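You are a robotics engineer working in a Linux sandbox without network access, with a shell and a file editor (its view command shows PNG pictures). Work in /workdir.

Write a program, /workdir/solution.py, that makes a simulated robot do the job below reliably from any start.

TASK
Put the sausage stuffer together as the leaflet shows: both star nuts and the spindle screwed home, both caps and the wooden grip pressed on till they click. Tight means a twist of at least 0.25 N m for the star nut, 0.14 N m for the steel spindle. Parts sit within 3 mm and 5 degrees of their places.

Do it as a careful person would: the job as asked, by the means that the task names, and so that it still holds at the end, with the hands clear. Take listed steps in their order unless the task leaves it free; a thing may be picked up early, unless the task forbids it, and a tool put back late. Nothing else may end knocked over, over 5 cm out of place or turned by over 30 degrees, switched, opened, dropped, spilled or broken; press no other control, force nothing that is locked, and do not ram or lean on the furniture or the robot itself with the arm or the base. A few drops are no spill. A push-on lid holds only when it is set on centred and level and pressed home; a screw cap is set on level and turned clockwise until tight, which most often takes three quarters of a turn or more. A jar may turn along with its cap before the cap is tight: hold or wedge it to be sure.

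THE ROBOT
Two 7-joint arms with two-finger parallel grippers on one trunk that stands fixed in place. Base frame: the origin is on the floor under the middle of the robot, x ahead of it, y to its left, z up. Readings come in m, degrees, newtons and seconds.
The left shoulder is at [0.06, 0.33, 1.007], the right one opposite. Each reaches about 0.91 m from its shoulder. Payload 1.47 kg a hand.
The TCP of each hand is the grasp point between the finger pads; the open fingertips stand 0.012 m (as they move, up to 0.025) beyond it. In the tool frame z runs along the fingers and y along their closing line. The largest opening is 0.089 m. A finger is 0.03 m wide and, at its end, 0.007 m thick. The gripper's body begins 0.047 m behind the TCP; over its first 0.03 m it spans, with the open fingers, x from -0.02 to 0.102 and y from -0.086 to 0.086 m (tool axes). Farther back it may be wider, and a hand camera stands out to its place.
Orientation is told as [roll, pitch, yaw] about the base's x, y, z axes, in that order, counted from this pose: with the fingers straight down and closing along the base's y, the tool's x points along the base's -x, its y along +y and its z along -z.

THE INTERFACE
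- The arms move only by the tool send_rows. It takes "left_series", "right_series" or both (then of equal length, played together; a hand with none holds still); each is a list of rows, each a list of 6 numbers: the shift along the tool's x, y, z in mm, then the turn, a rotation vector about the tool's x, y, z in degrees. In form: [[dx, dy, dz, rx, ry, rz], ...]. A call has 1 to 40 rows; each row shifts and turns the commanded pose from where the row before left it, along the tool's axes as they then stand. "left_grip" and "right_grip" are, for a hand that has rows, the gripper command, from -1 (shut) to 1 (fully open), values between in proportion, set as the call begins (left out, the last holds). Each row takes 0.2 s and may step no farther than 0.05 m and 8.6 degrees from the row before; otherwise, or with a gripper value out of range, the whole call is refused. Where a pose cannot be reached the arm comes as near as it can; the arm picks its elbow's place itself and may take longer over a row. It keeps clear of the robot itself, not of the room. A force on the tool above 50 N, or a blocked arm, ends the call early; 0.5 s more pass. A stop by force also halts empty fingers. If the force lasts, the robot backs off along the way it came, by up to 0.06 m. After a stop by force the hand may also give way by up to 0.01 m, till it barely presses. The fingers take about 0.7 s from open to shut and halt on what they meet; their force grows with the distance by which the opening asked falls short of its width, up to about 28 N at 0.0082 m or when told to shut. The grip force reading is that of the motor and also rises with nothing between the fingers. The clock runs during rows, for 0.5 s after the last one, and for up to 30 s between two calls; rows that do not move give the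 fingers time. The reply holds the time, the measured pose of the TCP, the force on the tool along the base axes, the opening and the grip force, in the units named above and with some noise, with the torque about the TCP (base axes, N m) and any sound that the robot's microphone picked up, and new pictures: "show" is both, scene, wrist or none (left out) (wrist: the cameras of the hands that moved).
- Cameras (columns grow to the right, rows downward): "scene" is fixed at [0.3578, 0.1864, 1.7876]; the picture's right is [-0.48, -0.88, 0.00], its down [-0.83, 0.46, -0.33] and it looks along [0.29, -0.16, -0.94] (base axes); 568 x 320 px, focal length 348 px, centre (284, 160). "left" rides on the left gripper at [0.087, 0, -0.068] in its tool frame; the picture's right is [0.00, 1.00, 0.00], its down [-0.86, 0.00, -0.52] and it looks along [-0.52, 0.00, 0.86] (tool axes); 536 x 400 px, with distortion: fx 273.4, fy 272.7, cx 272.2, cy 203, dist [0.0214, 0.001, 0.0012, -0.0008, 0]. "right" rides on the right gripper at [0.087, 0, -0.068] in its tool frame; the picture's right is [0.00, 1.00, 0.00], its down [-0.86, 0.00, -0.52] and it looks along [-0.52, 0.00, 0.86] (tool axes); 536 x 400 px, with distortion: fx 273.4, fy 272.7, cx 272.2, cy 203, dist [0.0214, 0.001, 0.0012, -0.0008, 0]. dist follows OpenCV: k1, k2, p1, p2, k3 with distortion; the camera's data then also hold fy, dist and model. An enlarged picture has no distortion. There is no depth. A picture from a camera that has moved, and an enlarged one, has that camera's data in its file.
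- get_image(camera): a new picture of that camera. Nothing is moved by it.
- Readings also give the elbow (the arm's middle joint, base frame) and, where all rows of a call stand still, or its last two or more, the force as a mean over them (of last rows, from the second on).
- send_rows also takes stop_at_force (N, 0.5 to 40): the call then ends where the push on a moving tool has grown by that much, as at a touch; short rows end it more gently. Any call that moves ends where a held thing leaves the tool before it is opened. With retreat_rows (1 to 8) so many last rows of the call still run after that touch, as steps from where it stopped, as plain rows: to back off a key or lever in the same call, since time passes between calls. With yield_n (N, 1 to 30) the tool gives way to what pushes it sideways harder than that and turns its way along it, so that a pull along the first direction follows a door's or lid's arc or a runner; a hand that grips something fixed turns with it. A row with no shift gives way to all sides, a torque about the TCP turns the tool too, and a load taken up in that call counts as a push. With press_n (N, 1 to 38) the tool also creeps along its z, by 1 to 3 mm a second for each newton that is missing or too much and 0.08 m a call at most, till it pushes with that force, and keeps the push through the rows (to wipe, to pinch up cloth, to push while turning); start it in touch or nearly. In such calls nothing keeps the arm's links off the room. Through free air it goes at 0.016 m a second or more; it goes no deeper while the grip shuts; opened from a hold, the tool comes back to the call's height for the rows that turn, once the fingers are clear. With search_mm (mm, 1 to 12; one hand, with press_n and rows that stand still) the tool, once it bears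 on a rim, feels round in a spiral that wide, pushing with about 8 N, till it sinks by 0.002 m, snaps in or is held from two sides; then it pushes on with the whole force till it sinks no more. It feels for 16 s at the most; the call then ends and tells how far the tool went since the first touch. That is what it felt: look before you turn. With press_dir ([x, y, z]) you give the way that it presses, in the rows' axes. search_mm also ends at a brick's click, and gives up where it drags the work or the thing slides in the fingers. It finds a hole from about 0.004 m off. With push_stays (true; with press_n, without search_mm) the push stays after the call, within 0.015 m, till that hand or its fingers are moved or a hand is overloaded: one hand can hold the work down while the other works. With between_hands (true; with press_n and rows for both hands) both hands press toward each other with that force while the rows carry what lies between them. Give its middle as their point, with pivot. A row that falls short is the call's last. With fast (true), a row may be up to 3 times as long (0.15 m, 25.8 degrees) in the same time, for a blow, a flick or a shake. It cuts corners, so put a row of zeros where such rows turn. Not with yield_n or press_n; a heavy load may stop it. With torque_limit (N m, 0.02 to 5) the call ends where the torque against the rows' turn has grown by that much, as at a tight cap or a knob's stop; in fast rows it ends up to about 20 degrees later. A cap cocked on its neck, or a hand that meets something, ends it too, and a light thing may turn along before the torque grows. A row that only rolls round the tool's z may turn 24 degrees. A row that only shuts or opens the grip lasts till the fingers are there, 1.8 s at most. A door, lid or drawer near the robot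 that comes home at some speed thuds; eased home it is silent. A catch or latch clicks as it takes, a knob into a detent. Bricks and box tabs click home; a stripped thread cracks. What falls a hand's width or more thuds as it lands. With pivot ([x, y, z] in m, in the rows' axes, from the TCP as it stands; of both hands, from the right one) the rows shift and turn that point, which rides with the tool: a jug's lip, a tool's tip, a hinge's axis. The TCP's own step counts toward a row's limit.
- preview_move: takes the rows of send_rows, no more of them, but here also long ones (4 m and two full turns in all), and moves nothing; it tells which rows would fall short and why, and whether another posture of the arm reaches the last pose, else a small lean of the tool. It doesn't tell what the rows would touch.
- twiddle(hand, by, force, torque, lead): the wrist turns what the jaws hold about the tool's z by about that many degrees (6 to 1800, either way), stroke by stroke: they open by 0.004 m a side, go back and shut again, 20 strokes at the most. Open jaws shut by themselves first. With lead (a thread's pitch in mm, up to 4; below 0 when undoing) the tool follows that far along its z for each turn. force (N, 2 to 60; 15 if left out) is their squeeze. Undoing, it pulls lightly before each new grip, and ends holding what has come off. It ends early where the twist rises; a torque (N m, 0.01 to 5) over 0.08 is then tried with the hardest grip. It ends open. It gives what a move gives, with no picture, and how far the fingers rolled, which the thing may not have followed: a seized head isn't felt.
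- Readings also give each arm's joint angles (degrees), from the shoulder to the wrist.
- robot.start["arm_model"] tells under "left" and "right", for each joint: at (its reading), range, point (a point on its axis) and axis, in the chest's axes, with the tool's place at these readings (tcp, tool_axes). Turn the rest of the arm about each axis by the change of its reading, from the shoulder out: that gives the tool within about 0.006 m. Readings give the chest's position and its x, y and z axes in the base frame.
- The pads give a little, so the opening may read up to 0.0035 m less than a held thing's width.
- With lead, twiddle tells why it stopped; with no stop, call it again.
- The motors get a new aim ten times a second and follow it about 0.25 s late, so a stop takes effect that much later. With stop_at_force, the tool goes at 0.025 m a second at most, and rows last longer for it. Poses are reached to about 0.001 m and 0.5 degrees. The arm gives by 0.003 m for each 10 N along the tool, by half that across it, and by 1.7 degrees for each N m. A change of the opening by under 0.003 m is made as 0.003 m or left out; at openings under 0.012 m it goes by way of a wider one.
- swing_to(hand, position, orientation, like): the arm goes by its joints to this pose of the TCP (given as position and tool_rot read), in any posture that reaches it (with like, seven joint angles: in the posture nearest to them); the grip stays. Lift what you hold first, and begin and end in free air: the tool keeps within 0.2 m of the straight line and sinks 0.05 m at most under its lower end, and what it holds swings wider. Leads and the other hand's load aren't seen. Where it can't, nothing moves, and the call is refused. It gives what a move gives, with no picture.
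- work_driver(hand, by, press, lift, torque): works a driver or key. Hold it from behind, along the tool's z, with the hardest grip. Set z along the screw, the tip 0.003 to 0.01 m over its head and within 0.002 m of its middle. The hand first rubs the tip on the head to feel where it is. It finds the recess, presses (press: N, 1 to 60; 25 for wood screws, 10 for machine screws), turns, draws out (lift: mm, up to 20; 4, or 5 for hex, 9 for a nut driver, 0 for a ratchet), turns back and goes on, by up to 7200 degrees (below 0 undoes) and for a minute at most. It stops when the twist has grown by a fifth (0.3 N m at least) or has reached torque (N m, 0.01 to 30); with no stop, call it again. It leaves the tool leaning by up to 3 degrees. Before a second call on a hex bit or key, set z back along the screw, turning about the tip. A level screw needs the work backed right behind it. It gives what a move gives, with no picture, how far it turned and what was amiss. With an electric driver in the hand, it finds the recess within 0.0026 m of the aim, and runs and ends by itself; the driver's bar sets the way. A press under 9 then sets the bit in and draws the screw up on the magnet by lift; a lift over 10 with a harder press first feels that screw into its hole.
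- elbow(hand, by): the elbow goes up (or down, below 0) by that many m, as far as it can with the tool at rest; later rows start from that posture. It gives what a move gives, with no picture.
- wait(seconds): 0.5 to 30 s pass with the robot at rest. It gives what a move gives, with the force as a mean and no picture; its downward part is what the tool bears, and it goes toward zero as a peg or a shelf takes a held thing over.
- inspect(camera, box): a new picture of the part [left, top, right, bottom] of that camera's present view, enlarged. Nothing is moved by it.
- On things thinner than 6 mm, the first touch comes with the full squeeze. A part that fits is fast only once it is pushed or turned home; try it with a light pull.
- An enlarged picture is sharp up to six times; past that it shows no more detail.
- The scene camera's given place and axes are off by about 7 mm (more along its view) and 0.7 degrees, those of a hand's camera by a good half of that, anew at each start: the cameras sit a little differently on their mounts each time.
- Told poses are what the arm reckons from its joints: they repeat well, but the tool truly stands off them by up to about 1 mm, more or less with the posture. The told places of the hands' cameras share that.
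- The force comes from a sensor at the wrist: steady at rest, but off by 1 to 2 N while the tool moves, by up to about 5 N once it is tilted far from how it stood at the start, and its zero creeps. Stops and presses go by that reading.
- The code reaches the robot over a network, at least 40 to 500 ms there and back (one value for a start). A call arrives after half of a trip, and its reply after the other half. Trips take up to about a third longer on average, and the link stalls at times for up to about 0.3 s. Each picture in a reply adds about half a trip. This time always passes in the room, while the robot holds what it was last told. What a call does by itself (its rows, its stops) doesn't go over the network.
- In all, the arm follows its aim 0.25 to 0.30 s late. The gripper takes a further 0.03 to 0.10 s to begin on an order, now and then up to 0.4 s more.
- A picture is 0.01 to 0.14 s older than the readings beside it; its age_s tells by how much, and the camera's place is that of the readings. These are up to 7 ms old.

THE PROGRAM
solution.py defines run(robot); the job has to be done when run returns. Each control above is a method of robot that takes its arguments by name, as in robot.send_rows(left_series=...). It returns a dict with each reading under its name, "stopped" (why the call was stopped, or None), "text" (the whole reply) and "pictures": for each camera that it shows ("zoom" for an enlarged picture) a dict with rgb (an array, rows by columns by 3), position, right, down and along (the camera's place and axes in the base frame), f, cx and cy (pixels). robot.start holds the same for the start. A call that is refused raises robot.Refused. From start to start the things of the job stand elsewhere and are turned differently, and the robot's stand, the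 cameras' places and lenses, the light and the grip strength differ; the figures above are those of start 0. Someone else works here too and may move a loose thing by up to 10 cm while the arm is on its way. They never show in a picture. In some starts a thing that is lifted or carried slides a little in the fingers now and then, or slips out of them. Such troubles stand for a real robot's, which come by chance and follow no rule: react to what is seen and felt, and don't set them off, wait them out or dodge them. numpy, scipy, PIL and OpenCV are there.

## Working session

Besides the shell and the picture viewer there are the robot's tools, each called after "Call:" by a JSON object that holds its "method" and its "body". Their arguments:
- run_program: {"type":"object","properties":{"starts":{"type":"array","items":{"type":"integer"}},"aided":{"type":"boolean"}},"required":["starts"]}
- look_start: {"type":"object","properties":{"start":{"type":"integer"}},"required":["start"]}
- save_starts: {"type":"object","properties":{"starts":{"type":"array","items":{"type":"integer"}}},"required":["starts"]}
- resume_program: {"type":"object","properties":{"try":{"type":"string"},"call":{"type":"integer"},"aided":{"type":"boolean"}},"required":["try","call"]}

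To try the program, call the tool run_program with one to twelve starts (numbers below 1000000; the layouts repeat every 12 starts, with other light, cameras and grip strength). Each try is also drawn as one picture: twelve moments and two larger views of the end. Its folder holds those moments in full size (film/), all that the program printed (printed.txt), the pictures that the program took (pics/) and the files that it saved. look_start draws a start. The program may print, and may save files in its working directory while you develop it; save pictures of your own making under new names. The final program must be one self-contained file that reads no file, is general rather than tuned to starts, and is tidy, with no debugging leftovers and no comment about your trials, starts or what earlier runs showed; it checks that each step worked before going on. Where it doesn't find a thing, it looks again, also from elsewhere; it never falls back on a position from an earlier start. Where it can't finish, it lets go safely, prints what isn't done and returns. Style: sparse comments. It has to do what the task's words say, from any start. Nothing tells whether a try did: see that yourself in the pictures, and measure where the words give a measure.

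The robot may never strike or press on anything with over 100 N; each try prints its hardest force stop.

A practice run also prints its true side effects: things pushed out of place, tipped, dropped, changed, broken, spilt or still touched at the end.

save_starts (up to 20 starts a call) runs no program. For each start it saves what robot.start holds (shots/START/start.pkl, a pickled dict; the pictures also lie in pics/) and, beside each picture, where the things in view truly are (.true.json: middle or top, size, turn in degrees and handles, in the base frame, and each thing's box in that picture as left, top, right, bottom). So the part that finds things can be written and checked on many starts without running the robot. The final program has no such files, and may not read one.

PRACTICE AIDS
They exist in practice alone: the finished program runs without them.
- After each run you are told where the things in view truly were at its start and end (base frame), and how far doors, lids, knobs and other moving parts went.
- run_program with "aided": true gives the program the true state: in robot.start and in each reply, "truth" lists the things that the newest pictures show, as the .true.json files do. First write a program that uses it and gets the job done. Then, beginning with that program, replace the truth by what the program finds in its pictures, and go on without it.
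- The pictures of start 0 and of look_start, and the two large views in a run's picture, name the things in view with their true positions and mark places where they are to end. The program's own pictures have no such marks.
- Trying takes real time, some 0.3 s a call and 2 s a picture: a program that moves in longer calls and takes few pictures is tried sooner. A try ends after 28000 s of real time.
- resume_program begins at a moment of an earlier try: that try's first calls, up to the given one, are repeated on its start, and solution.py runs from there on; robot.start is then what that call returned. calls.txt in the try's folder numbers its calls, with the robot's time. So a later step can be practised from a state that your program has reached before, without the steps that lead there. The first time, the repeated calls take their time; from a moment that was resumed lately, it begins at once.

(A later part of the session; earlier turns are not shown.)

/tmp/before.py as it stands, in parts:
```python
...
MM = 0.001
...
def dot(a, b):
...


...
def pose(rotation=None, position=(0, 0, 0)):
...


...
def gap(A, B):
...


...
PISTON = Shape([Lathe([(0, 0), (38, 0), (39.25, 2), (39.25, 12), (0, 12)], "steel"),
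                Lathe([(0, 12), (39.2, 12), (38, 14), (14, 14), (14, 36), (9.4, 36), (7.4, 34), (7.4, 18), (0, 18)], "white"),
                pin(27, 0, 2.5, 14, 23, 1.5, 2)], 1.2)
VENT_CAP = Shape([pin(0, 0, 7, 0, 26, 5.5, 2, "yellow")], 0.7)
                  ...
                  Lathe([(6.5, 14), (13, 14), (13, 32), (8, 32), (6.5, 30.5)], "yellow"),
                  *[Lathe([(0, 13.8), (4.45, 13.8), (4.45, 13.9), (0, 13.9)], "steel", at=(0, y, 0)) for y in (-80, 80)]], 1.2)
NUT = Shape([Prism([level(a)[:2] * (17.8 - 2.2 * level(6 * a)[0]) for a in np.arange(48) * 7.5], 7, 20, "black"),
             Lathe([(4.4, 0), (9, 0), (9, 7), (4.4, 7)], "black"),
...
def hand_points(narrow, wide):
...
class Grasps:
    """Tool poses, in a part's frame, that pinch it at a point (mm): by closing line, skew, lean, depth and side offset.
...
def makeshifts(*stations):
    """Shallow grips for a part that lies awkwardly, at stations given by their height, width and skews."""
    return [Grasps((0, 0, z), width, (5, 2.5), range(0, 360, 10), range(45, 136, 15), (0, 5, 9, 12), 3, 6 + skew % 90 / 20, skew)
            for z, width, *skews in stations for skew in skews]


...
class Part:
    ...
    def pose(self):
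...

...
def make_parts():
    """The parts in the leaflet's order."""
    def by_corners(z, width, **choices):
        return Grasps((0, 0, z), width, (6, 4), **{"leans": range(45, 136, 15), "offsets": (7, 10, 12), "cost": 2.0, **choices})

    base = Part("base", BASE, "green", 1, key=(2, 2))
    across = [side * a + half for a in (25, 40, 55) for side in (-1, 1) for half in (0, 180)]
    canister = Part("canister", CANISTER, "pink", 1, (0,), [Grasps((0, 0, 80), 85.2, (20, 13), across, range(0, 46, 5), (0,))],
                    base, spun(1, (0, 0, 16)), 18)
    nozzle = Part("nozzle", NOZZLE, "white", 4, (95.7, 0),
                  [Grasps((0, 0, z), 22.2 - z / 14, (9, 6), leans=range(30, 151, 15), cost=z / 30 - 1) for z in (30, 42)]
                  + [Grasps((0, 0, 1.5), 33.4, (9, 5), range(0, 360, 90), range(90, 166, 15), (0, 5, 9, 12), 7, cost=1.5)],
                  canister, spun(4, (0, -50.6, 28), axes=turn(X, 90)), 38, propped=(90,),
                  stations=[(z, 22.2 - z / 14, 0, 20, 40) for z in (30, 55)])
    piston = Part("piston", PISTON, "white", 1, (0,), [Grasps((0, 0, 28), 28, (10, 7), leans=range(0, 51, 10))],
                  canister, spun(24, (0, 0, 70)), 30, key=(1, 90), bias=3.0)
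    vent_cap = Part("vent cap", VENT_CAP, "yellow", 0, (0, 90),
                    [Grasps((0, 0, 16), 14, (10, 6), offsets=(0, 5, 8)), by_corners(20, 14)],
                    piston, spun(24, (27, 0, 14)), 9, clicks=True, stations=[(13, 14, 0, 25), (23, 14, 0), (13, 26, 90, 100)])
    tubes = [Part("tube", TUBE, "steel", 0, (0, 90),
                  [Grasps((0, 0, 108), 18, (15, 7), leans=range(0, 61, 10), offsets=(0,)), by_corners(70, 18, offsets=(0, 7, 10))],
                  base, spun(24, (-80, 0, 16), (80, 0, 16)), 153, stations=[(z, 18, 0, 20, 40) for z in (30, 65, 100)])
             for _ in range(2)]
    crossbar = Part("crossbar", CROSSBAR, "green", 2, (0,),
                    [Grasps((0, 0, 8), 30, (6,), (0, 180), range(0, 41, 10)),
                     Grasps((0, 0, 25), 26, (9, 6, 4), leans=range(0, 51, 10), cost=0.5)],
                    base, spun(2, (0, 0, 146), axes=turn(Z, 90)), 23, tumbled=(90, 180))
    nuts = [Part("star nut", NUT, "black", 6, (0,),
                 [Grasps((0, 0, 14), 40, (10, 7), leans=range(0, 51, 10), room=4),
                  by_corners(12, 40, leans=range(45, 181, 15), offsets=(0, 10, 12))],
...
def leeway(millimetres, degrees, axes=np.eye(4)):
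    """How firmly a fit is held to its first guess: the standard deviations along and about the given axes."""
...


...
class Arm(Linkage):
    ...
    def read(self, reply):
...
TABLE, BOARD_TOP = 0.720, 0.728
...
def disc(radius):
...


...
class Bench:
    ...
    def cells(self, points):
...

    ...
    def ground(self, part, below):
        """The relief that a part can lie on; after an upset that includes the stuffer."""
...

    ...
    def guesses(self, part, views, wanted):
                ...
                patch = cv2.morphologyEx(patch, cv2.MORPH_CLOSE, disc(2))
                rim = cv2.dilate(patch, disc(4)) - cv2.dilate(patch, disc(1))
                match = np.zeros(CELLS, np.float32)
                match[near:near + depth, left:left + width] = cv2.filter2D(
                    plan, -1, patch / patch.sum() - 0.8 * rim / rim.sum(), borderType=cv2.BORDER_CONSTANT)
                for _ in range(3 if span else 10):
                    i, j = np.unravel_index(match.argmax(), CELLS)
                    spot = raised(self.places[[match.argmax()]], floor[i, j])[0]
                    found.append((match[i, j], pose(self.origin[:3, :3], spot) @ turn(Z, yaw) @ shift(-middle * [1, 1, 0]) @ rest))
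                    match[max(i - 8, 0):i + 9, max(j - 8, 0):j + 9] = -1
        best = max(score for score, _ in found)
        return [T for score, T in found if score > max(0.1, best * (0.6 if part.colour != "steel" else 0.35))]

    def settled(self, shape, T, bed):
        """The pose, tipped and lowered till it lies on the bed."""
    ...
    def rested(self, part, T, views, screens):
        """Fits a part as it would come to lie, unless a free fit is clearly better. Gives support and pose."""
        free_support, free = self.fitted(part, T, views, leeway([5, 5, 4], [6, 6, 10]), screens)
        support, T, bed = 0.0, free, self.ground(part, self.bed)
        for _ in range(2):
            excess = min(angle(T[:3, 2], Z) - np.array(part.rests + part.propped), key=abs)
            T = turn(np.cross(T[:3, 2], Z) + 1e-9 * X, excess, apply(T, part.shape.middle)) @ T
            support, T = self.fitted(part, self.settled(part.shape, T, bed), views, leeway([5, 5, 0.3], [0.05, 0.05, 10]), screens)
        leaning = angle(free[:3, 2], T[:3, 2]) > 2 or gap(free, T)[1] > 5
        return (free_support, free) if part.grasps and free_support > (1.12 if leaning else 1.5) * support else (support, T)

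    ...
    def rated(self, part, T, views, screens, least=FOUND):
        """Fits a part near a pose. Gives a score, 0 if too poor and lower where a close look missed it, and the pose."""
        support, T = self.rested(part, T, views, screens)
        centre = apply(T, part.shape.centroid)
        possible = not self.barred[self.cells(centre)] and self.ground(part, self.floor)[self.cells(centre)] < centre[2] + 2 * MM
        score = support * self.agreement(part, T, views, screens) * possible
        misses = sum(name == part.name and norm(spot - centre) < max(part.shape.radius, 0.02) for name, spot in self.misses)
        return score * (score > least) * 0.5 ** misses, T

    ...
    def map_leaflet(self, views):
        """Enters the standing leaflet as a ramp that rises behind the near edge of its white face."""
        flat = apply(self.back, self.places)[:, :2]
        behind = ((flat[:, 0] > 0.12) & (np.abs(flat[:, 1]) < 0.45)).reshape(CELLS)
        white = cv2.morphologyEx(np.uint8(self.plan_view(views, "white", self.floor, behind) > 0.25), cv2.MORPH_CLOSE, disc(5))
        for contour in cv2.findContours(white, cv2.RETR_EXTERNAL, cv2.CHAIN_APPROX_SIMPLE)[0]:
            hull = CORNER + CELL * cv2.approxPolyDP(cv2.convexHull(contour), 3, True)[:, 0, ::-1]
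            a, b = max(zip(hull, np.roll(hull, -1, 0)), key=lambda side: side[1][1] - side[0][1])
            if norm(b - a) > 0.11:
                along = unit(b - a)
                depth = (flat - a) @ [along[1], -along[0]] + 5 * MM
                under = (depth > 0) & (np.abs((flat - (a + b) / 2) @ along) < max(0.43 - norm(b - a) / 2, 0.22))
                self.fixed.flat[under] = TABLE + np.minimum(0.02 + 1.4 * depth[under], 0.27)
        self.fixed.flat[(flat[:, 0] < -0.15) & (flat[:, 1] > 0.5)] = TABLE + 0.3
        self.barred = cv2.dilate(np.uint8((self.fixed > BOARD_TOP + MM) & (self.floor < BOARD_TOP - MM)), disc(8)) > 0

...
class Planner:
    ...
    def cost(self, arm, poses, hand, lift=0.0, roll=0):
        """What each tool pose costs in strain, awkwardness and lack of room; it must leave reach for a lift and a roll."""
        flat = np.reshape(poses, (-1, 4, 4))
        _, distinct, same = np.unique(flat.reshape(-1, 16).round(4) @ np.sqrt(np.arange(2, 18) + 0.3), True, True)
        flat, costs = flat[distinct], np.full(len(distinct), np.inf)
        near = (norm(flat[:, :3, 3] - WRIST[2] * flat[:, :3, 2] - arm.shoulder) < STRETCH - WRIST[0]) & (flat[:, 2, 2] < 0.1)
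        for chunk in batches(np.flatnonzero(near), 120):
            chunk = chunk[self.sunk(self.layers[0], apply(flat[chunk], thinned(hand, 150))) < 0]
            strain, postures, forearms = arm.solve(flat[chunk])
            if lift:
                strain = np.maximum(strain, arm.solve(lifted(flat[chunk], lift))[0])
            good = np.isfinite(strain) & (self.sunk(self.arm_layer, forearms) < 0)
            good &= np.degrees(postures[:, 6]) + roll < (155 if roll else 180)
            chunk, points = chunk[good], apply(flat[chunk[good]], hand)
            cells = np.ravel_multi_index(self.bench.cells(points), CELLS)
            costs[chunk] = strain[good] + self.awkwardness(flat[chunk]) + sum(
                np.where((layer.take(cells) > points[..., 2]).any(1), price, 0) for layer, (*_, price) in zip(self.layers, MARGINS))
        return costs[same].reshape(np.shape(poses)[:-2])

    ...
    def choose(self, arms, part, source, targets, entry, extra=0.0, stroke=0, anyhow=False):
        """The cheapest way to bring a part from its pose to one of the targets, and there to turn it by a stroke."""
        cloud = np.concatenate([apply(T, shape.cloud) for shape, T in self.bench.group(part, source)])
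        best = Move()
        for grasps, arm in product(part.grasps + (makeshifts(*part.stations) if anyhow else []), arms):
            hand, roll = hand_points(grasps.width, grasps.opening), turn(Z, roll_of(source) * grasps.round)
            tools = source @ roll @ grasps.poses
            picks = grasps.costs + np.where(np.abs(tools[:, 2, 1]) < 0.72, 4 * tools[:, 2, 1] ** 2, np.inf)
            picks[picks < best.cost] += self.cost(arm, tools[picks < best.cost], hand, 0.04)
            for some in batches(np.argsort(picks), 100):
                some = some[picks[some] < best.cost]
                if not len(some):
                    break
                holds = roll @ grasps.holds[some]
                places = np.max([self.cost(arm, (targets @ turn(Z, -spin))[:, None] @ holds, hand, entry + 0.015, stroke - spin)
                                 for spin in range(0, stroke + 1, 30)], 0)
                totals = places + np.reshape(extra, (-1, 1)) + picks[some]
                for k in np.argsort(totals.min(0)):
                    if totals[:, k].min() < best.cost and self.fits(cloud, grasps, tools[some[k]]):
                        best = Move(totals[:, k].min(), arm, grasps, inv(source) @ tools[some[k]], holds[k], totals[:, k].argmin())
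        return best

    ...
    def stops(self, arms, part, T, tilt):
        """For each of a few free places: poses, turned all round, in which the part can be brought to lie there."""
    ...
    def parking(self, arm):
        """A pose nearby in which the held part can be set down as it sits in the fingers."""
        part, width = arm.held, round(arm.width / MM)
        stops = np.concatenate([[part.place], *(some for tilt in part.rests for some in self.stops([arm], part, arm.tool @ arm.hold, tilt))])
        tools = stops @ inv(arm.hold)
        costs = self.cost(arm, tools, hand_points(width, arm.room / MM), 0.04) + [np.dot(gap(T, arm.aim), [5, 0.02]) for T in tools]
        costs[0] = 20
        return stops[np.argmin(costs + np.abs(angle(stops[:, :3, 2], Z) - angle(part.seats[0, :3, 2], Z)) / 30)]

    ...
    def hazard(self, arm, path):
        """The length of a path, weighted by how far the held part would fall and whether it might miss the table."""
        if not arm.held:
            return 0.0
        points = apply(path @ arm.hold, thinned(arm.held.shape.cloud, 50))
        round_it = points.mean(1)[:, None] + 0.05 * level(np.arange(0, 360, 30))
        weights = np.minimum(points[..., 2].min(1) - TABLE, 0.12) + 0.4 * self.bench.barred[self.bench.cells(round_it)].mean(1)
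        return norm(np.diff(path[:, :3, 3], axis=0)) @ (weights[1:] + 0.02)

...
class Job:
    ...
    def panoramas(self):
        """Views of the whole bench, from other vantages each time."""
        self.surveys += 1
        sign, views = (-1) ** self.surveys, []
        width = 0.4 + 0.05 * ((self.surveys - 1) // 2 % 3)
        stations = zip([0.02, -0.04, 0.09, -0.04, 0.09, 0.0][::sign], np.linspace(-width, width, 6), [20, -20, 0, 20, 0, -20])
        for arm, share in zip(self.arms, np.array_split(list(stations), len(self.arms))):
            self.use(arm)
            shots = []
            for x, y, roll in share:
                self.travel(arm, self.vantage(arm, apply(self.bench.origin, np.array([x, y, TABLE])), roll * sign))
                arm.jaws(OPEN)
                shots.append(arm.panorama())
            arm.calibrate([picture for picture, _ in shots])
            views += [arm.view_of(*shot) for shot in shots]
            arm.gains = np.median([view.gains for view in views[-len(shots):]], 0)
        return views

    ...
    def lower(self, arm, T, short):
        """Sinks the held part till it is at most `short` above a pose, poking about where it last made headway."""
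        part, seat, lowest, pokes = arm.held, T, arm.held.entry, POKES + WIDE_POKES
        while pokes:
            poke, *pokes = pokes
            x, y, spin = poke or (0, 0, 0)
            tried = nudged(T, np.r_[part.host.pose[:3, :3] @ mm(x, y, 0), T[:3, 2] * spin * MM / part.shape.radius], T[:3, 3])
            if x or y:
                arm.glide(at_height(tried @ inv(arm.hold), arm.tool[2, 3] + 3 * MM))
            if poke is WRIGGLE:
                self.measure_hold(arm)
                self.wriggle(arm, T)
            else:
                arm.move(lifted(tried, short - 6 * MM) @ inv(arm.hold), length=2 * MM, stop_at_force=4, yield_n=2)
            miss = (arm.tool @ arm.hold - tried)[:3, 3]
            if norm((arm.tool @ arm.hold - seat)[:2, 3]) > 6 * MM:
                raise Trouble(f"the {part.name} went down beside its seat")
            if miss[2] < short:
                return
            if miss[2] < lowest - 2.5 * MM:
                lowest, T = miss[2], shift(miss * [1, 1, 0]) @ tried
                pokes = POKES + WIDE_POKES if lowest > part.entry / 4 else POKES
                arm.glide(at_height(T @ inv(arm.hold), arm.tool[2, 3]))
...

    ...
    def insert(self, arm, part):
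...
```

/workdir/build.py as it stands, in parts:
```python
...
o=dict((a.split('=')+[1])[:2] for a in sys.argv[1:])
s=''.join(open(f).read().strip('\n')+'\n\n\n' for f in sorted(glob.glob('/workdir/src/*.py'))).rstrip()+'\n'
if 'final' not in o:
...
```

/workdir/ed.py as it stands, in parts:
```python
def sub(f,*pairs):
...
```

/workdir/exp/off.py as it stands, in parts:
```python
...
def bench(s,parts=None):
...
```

```bash
cd /workdir && cat > /tmp/e.py <<'EOF'
import sys; sys.path.insert(0,'/workdir')
from ed import *
sub('c_parts',
'(7.4, 18), (0, 18)], "white"),','(7.4, 18), (0, 18)],\n                      "white"),',
'at=(0, y, 0)) for y in (-80, 80)]], 1.2)','at=(0, y, 0))\n                    for y in (-80, 80)]], 1.2)',
'(0, 5, 9, 12), 3, 6 + skew % 90 / 20, skew)\n','(0, 5, 9, 12), 3,\n                   6 + skew % 90 / 20, skew)\n',
'        return Grasps((0, 0, z), width, (6, 4), **{"leans": range(45, 136, 15), "offsets": (7, 10, 12), "cost": 2.0, **choices})',
'        return Grasps((0, 0, z), width, (6, 4),\n                      **{"leans": range(45, 136, 15), "offsets": (7, 10, 12), "cost": 2.0, **choices})',
'"pink", 1, (0,), [Grasps(','"pink", 1, (0,),\n                    [Grasps(',
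'9, clicks=True, stations=[(13, 14','9, clicks=True,\n                    stations=[(13, 14',
'offsets=(0,)), by_corners(70,','offsets=(0,)),\n                   by_corners(70,')
sub('f_bench',
'found.append((match[i, j], pose(','found.append((match[i, j],\n                                  pose(',
'self.settled(part.shape, T, bed), views, leeway([5, 5, 0.3]','self.settled(part.shape, T, bed), views,\n                                     leeway([5, 5, 0.3]',
'possible = not self.barred[self.cells(centre)] and self.ground(part, self.floor)[self.cells(centre)] < centre[2] + 2 * MM',
'possible = (not self.barred[self.cells(centre)]\n                    and self.ground(part, self.floor)[self.cells(centre)] < centre[2] + 2 * MM)',
'behind) > 0.25), cv2.MORPH_CLOSE, disc(5))','behind) > 0.25),\n                                 cv2.MORPH_CLOSE, disc(5))')
sub('g_plan',
'price, 0) for layer,','price, 0)\n                for layer,',
'@ holds, hand, entry + 0.015, stroke - spin)','@ holds, hand,\n                                           entry + 0.015, stroke - spin)',
'holds[k], totals[:, k].argmin())','holds[k],\n                                    totals[:, k].argmin())',
'*(some for tilt in part.rests for some in self.stops([arm], part, arm.tool @ arm.hold, tilt))])',
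'*(some for tilt in part.rests\n                                                for some in self.stops([arm], part, arm.tool @ arm.hold, tilt))])',
'costs = self.cost(arm, tools, hand_points(width, arm.room / MM), 0.04) + [np.dot(gap(T, arm.aim), [5, 0.02]) for T in tools]',
'costs = (self.cost(arm, tools, hand_points(width, arm.room / MM), 0.04)\n                 + [np.dot(gap(T, arm.aim), [5, 0.02]) for T in tools])',
'weights = np.minimum(points[..., 2].min(1) - TABLE, 0.12) + 0.4 * self.bench.barred[self.bench.cells(round_it)].mean(1)',
'weights = (np.minimum(points[..., 2].min(1) - TABLE, 0.12)\n                   + 0.4 * self.bench.barred[self.bench.cells(round_it)].mean(1))')
sub('h_job',
'np.linspace(-width, width, 6), [20,','np.linspace(-width, width, 6),\n                       [20,',
'/ part.shape.radius], T[:3, 3])','/ part.shape.radius],\n                           T[:3, 3])')
EOF
cat ed.py; python3 /tmp/e.py; python3 build.py final; awk 'length>125' solution.py | wc -l; python3 -c "
import ast
print(ast.dump(ast.parse(open('/tmp/before.py').read()))==ast.dump(ast.parse(open('solution.py').read())))"; python3 check.py solution.py x
```

```text
def sub(f,*pairs):
    f='/workdir/'+f;s=open(f).read()
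    for a,b in zip(pairs[::2],pairs[1::2]):
        assert s.count(a)==1,(s.count(a),a)
        s=s.replace(a,b)
    open(f,'w').write(s)
def method(f,text):
    """replaces (or appends before marker) the def with the same name"""
    import re
    f='/workdir/'+f;s=open(f).read();text=text.strip('\n')+'\n';ind,name=re.match(r'( *)def (\w+)',text).groups()
    m=re.search(r'^%sdef %s\(.*?\n(?=\n+ {0,%d}\S|\n*\Z)'%(ind,name,len(ind)),s,re.S|re.M);assert m,name
    open(f,'w').write(s[:m.start()]+text+s[m.end():])
1974 lines
19
True
1974 linesTraceback (most recent call last):
  File "/tmp/e.py", line 3, in <module>
    sub('c_parts',
    ~~~^^^^^^^^^^^
    '(7.4, 18), (0, 18)], "white"),','(7.4, 18), (0, 18)],\n                      "white"),',
    ^^^^^^^^^^^^^^^^^^^^^^^^^^^^^^^^^^^^^^^^^^^^^^^^^^^^^^^^^^^^^^^^^^^^^^^^^^^^^^^^^^^^^^^^^
    ...<5 lines>...
    '9, clicks=True, stations=[(13, 14','9, clicks=True,\n                    stations=[(13, 14',
    ^^^^^^^^^^^^^^^^^^^^^^^^^^^^^^^^^^^^^^^^^^^^^^^^^^^^^^^^^^^^^^^^^^^^^^^^^^^^^^^^^^^^^^^^^^^^^
    'offsets=(0,)), by_corners(70,','offsets=(0,)),\n                   by_corners(70,')
    ^^^^^^^^^^^^^^^^^^^^^^^^^^^^^^^^^^^^^^^^^^^^^^^^^^^^^^^^^^^^^^^^^^^^^^^^^^^^^^^^^^^^
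  File "/workdir/ed.py", line 2, in sub
    f='/workdir/'+f;s=open(f).read()
                      ~~~~^^^
FileNotFoundError: [Errno 2] No such file or directory: '/workdir/c_parts'
```

```bash
cd /workdir && sed -i -E "s/^sub\('([a-z_]+)',/sub('src\/\1.py',/" /tmp/e.py && python3 /tmp/e.py; python3 build.py final; awk 'length>125' solution.py | wc -l; python3 -c "
import ast
print(ast.dump(ast.parse(open('/tmp/before.py').read()))==ast.dump(ast.parse(open('solution.py').read())))"; cp solution.py final_042.py; df -h /workdir | tail -1
```

```text
1993 lines
0
True
/dev/vda        252G   22G   60G  27% /
```

Call:
{"method": "run_program", "body": {"starts": [240,241,242,243,244,245]}}

```text
start 240: the program ran to its end; ended at 2520 s after 1325 calls; force stops 0; side effects: none; picture: runs/042_start240/film.png
truly, at the start (base frame, m): stuffer base middle [0.759, 0.051, 0.805], turned -94.0 degrees; filled canister middle [0.697, 0.355, 0.778], turned -90.0 degrees; white nozzle middle [0.721, 0.452, 0.74], turned -51.0 degrees; white piston middle [0.56, 0.186, 0.744], turned -179.0 degrees; green crossbar middle [0.655, -0.195, 0.744], turned -90.0 degrees; spacer tube middle [0.73, -0.155, 0.793], turned -90.0 degrees; spacer tube middle [0.73, -0.225, 0.793], turned -90.0 degrees; black handwheel middle [0.6, 0.455, 0.741], turned -90.0 degrees; star nut middle [0.58, -0.111, 0.738], turned -90.0 degrees; star nut middle [0.58, -0.183, 0.738], turned -90.0 degrees; yellow vent cap middle [0.809, -0.315, 0.733], turned 130.0 degrees; steel spindle middle [0.659, -0.355, 0.741], turned -27.0 degrees; red wheel cap middle [0.529, -0.25, 0.731], turned 92.0 degrees; wooden grip middle [0.616, -0.309, 0.748], turned 1.0 degrees; press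 parts board middle [0.66, -0.235, 0.739], turned -90.0 degrees; canister board middle [0.66, 0.355, 0.728], turned -90.0 degrees
truly, at the end (base frame, m): stuffer base middle [0.759, 0.051, 0.805], turned -94.0 degrees; filled canister middle [0.772, 0.05, 0.786], turned -94.0 degrees; white nozzle middle [0.667, 0.057, 0.763], turned -94.0 degrees; white piston middle [0.76, 0.051, 0.824], turned -94.0 degrees; green crossbar middle [0.759, 0.051, 0.882], turned -94.0 degrees; spacer tube middle [0.753, -0.028, 0.801], turned -104.0 degrees; spacer tube middle [0.764, 0.131, 0.801], turned -165.0 degrees; black handwheel middle [0.759, 0.051, 0.925], turned 139.0 degrees; star nut middle [0.764, 0.131, 0.89], turned -32.0 degrees; star nut middle [0.753, -0.029, 0.89], turned -150.0 degrees; yellow vent cap middle [0.758, 0.024, 0.833], turned 66.0 degrees; steel spindle middle [0.759, 0.051, 0.878], turned 51.0 degrees; red wheel cap middle [0.759, 0.051, 0.933], turned 159.0 degrees; wooden grip middle [0.729, 0.077, 0.944], turned -65.0 degrees
Looking again: the vent cap slipped out of the fingers
Looking again: the crossbar is not where it was
Looking again: the red cap slipped out of the fingers
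The stuffer is put together.

start 241: the program ran to its end; ended at 2233 s after 1022 calls; force stops 0; side effects: none; picture: runs/042_start241/film.png
truly, at the start (base frame, m): stuffer base middle [0.727, 0.121, 0.805], turned -91.0 degrees; filled canister middle [0.697, 0.405, 0.778], turned -90.0 degrees; white nozzle middle [0.772, 0.49, 0.738], turned -105.0 degrees; white piston middle [0.557, 0.302, 0.746], turned -2.0 degrees; green crossbar middle [0.655, -0.145, 0.744], turned -90.0 degrees; spacer tube middle [0.73, -0.105, 0.793], turned -90.0 degrees; spacer tube middle [0.73, -0.175, 0.793], turned -90.0 degrees; black handwheel middle [0.6, 0.505, 0.741], turned -90.0 degrees; star nut middle [0.599, -0.02, 0.73], turned 175.0 degrees; star nut middle [0.567, -0.121, 0.738], turned -102.0 degrees; yellow vent cap middle [0.698, -0.201, 0.741], turned -104.0 degrees; steel spindle middle [0.705, -0.26, 0.741], turned 147.0 degrees; red wheel cap middle [0.58, -0.198, 0.737], turned -90.0 degrees; wooden grip middle [0.55, -0.264, 0.748], turned -117.0 degrees; press parts board middle [0.66, -0.185, 0.739], turned -90.0 degrees
truly, at the end (base frame, m): stuffer base middle [0.727, 0.121, 0.805], turned -91.0 degrees; filled canister middle [0.739, 0.121, 0.786], turned -90.0 degrees; white nozzle middle [0.634, 0.122, 0.763], turned -90.0 degrees; white piston middle [0.727, 0.121, 0.824], turned -90.0 degrees; green crossbar middle [0.727, 0.121, 0.882], turned -91.0 degrees; spacer tube middle [0.729, 0.202, 0.801], turned -104.0 degrees; spacer tube middle [0.725, 0.041, 0.801], turned -106.0 degrees; black handwheel middle [0.727, 0.12, 0.925], turned 135.0 degrees; star nut middle [0.725, 0.041, 0.89], turned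 -105.0 degrees; star nut middle [0.729, 0.201, 0.89], turned -137.0 degrees; yellow vent cap middle [0.727, 0.094, 0.833], turned 35.0 degrees; steel spindle middle [0.727, 0.121, 0.878], turned 45.0 degrees; red wheel cap middle [0.727, 0.121, 0.933], turned -17.0 degrees; wooden grip middle [0.699, 0.148, 0.944], turned -132.0 degrees
Looking again: the star nut is not where it was
The stuffer is put together.

start 242: the program ran to its end; ended at 2373 s after 1241 calls; force stops 0; side effects: none; picture: runs/042_start242/film.png
truly, at the start (base frame, m): stuffer base middle [0.781, 0.125, 0.805], turned -91.0 degrees; filled canister middle [0.695, 0.412, 0.778], turned -90.0 degrees; white nozzle middle [0.73, 0.517, 0.74], turned -128.0 degrees; white piston middle [0.55, 0.246, 0.744], turned 84.0 degrees; green crossbar middle [0.658, -0.142, 0.744], turned -89.0 degrees; spacer tube middle [0.733, -0.102, 0.793], turned -89.0 degrees; spacer tube middle [0.734, -0.172, 0.793], turned -89.0 degrees; black handwheel middle [0.598, 0.512, 0.741], turned -90.0 degrees; star nut middle [0.558, -0.03, 0.738], turned -69.0 degrees; star nut middle [0.583, -0.131, 0.738], turned -89.0 degrees; yellow vent cap middle [0.647, -0.288, 0.741], turned -84.0 degrees; steel spindle middle [0.765, -0.297, 0.741], turned 5.0 degrees; red wheel cap middle [0.615, -0.197, 0.737], turned 116.0 degrees; wooden grip middle [0.572, -0.227, 0.748], turned -3.0 degrees; press parts board middle [0.664, -0.182, 0.739], turned -89.0 degrees
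truly, at the end (base frame, m): stuffer base middle [0.781, 0.125, 0.805], turned -91.0 degrees; filled canister middle [0.794, 0.124, 0.786], turned -91.0 degrees; white nozzle middle [0.689, 0.126, 0.763], turned -91.0 degrees; white piston middle [0.781, 0.124, 0.824], turned -90.0 degrees; green crossbar middle [0.78, 0.125, 0.882], turned -91.0 degrees; spacer tube middle [0.782, 0.205, 0.801], turned -113.0 degrees; spacer tube middle [0.779, 0.045, 0.801], turned -161.0 degrees; black handwheel middle [0.78, 0.125, 0.925], turned 142.0 degrees; star nut middle [0.779, 0.045, 0.89], turned -10.0 degrees; star nut middle [0.782, 0.205, 0.89], turned -42.0 degrees; yellow vent cap middle [0.781, 0.097, 0.833], turned 51.0 degrees; steel spindle middle [0.78, 0.125, 0.878], turned 138.0 degrees; red wheel cap middle [0.78, 0.125, 0.933], turned 148.0 degrees; wooden grip middle [0.749, 0.149, 0.944], turned 22.0 degrees
Looking again: the star nut did not come tight
The stuffer is put together.

start 243: the program ran to its end; ended at 1964 s after 890 calls; force stops 0; side effects: none; picture: runs/042_start243/film.png
truly, at the start (base frame, m): stuffer base middle [0.504, 0.512, 0.805], turned 59.0 degrees; filled canister middle [0.277, 0.708, 0.778], turned -45.0 degrees; white nozzle middle [0.22, 0.799, 0.745], turned -45.0 degrees; white piston middle [0.344, 0.599, 0.746], turned -63.0 degrees; green crossbar middle [0.636, 0.29, 0.744], turned -45.0 degrees; spacer tube middle [0.661, 0.371, 0.793], turned -45.0 degrees; spacer tube middle [0.711, 0.322, 0.793], turned -45.0 degrees; black handwheel middle [0.138, 0.711, 0.741], turned -45.0 degrees; star nut middle [0.688, 0.474, 0.73], turned 53.0 degrees; star nut middle [0.552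, 0.29, 0.738], turned -105.0 degrees; yellow vent cap middle [0.82, 0.329, 0.733], turned 43.0 degrees; steel spindle middle [0.785, 0.219, 0.783], turned -45.0 degrees; red wheel cap middle [0.597, 0.146, 0.731], turned 127.0 degrees; wooden grip middle [0.684, 0.114, 0.748], turned -1.0 degrees; canister board middle [0.251, 0.682, 0.728], turned -45.0 degrees; press parts board middle [0.668, 0.265, 0.739], turned -45.0 degrees
truly, at the end (base frame, m): stuffer base middle [0.504, 0.512, 0.805], turned 59.0 degrees; filled canister middle [0.495, 0.519, 0.786], turned 59.0 degrees; white nozzle middle [0.584, 0.464, 0.763], turned -31.0 degrees; white piston middle [0.505, 0.513, 0.824], turned 63.0 degrees; green crossbar middle [0.504, 0.513, 0.882], turned 59.0 degrees; black handwheel middle [0.504, 0.512, 0.925], turned 46.0 degrees; star nut middle [0.462, 0.444, 0.89], turned 39.0 degrees; star nut middle [0.545, 0.581, 0.89], turned -74.0 degrees; steel spindle middle [0.504, 0.513, 0.878], turned -134.0 degrees; red wheel cap middle [0.504, 0.513, 0.933], turned -31.0 degrees; wooden grip middle [0.531, 0.541, 0.944], turned 45.0 degrees
Looking again: the nozzle slipped out of the fingers
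The stuffer is put together.

start 244: the program ran to its end; ended at 1848 s after 913 calls; force stops 0; side effects: none; picture: runs/042_start244/film.png
truly, at the start (base frame, m): stuffer base middle [0.659, 0.084, 0.805], turned 164.0 degrees; filled canister middle [0.697, 0.405, 0.778], turned -90.0 degrees; white nozzle middle [0.72, 0.51, 0.745], turned -90.0 degrees; white piston middle [0.555, 0.307, 0.746], turned 51.0 degrees; green crossbar middle [0.655, -0.145, 0.744], turned -90.0 degrees; spacer tube middle [0.73, -0.105, 0.793], turned -90.0 degrees; spacer tube middle [0.73, -0.175, 0.793], turned -90.0 degrees; black handwheel middle [0.565, 0.498, 0.741], turned 92.0 degrees; star nut middle [0.553, -0.069, 0.738], turned 55.0 degrees; star nut middle [0.58, -0.133, 0.738], turned -90.0 degrees; yellow vent cap middle [0.655, -0.28, 0.741], turned 102.0 degrees; steel spindle middle [0.555, -0.32, 0.738], turned 67.0 degrees; red wheel cap middle [0.58, -0.198, 0.737], turned -90.0 degrees; wooden grip middle [0.552, -0.242, 0.748], turned -39.0 degrees; canister board middle [0.66, 0.405, 0.728], turned -90.0 degrees
truly, at the end (base frame, m): stuffer base middle [0.659, 0.084, 0.805], turned 164.0 degrees; filled canister middle [0.656, 0.072, 0.786], turned 163.0 degrees; white nozzle middle [0.686, 0.172, 0.763], turned 163.0 degrees; white piston middle [0.659, 0.084, 0.824], turned 163.0 degrees; green crossbar middle [0.66, 0.084, 0.882], turned -16.0 degrees; spacer tube middle [0.582, 0.105, 0.801], turned -55.0 degrees; black handwheel middle [0.66, 0.083, 0.925], turned 104.0 degrees; star nut middle [0.582, 0.106, 0.89], turned 92.0 degrees; star nut middle [0.736, 0.061, 0.89], turned -100.0 degrees; yellow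 vent cap middle [0.633, 0.092, 0.833], turned -37.0 degrees; red wheel cap middle [0.66, 0.084, 0.933], turned -53.0 degrees; wooden grip middle [0.65, 0.122, 0.944], turned -46.0 degrees
The stuffer is put together.

start 245: the program ran to its end; ended at 1695 s after 848 calls; force stops 0; side effects: none; picture: runs/042_start245/film.png
truly, at the start (base frame, m): stuffer base middle [0.611, -0.394, 0.805], turned -27.0 degrees; filled canister middle [0.815, -0.171, 0.778], turned -135.0 degrees; white nozzle middle [0.903, -0.12, 0.742], turned 67.0 degrees; white piston middle [0.629, -0.172, 0.746], turned -36.0 degrees; green crossbar middle [0.396, -0.53, 0.744], turned -135.0 degrees; spacer tube middle [0.478, -0.555, 0.793], turned -135.0 degrees; spacer tube middle [0.428, -0.604, 0.793], turned -135.0 degrees; black handwheel middle [0.817, -0.031, 0.741], turned -135.0 degrees; star nut middle [0.398, -0.409, 0.738], turned -110.0 degrees; star nut middle [0.312, -0.444, 0.73], turned 170.0 degrees; yellow vent cap middle [0.304, -0.627, 0.741], turned -127.0 degrees; steel spindle middle [0.304, -0.533, 0.741], turned 144.0 degrees; red wheel cap middle [0.487, -0.498, 0.737], turned 67.0 degrees; wooden grip middle [0.237, -0.549, 0.748], turned 0.0 degrees; press parts board middle [0.371, -0.562, 0.739], turned -135.0 degrees
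truly, at the end (base frame, m): stuffer base middle [0.611, -0.395, 0.805], turned -27.0 degrees; filled canister middle [0.616, -0.384, 0.786], turned -27.0 degrees; white nozzle middle [0.569, -0.478, 0.763], turned -27.0 degrees; white piston middle [0.611, -0.394, 0.824], turned -27.0 degrees; green crossbar middle [0.61, -0.394, 0.882], turned 153.0 degrees; spacer tube middle [0.682, -0.431, 0.801], turned -109.0 degrees; spacer tube middle [0.54, -0.358, 0.801], turned -124.0 degrees; black handwheel middle [0.611, -0.394, 0.925], turned -177.0 degrees; star nut middle [0.54, -0.358, 0.89], turned -54.0 degrees; star nut middle [0.682, -0.431, 0.89], turned 93.0 degrees; steel spindle middle [0.61, -0.394, 0.878], turned -177.0 degrees; red wheel cap middle [0.61, -0.394, 0.933], turned 75.0 degrees; wooden grip middle [0.571, -0.396, 0.944], turned -102.0 degrees; press parts board middle [0.371, -0.562, 0.739], turned -135.0 degrees
The stuffer is put together.
```

```bash
cd /workdir; ls runs/042_start242 | head; ls runs/042_start242/pics | wc -l; cat runs/042_start242/printed.txt; head -5 runs/042_start242/calls.txt | cut -c1-300; grep -n "torque_limit" runs/042_start242/calls.txt | cut -c1-260 | head -120
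```

```text
calls.txt
film
film.png
pics
printed.txt
solution.py
440
Looking again: the star nut did not come tight
The stuffer is put together.
1 1.4 s send_rows
2 2.6 s send_rows
3 11.3 s send_rows
4 13.3 s send_rows
5 22.0 s send_rows
```

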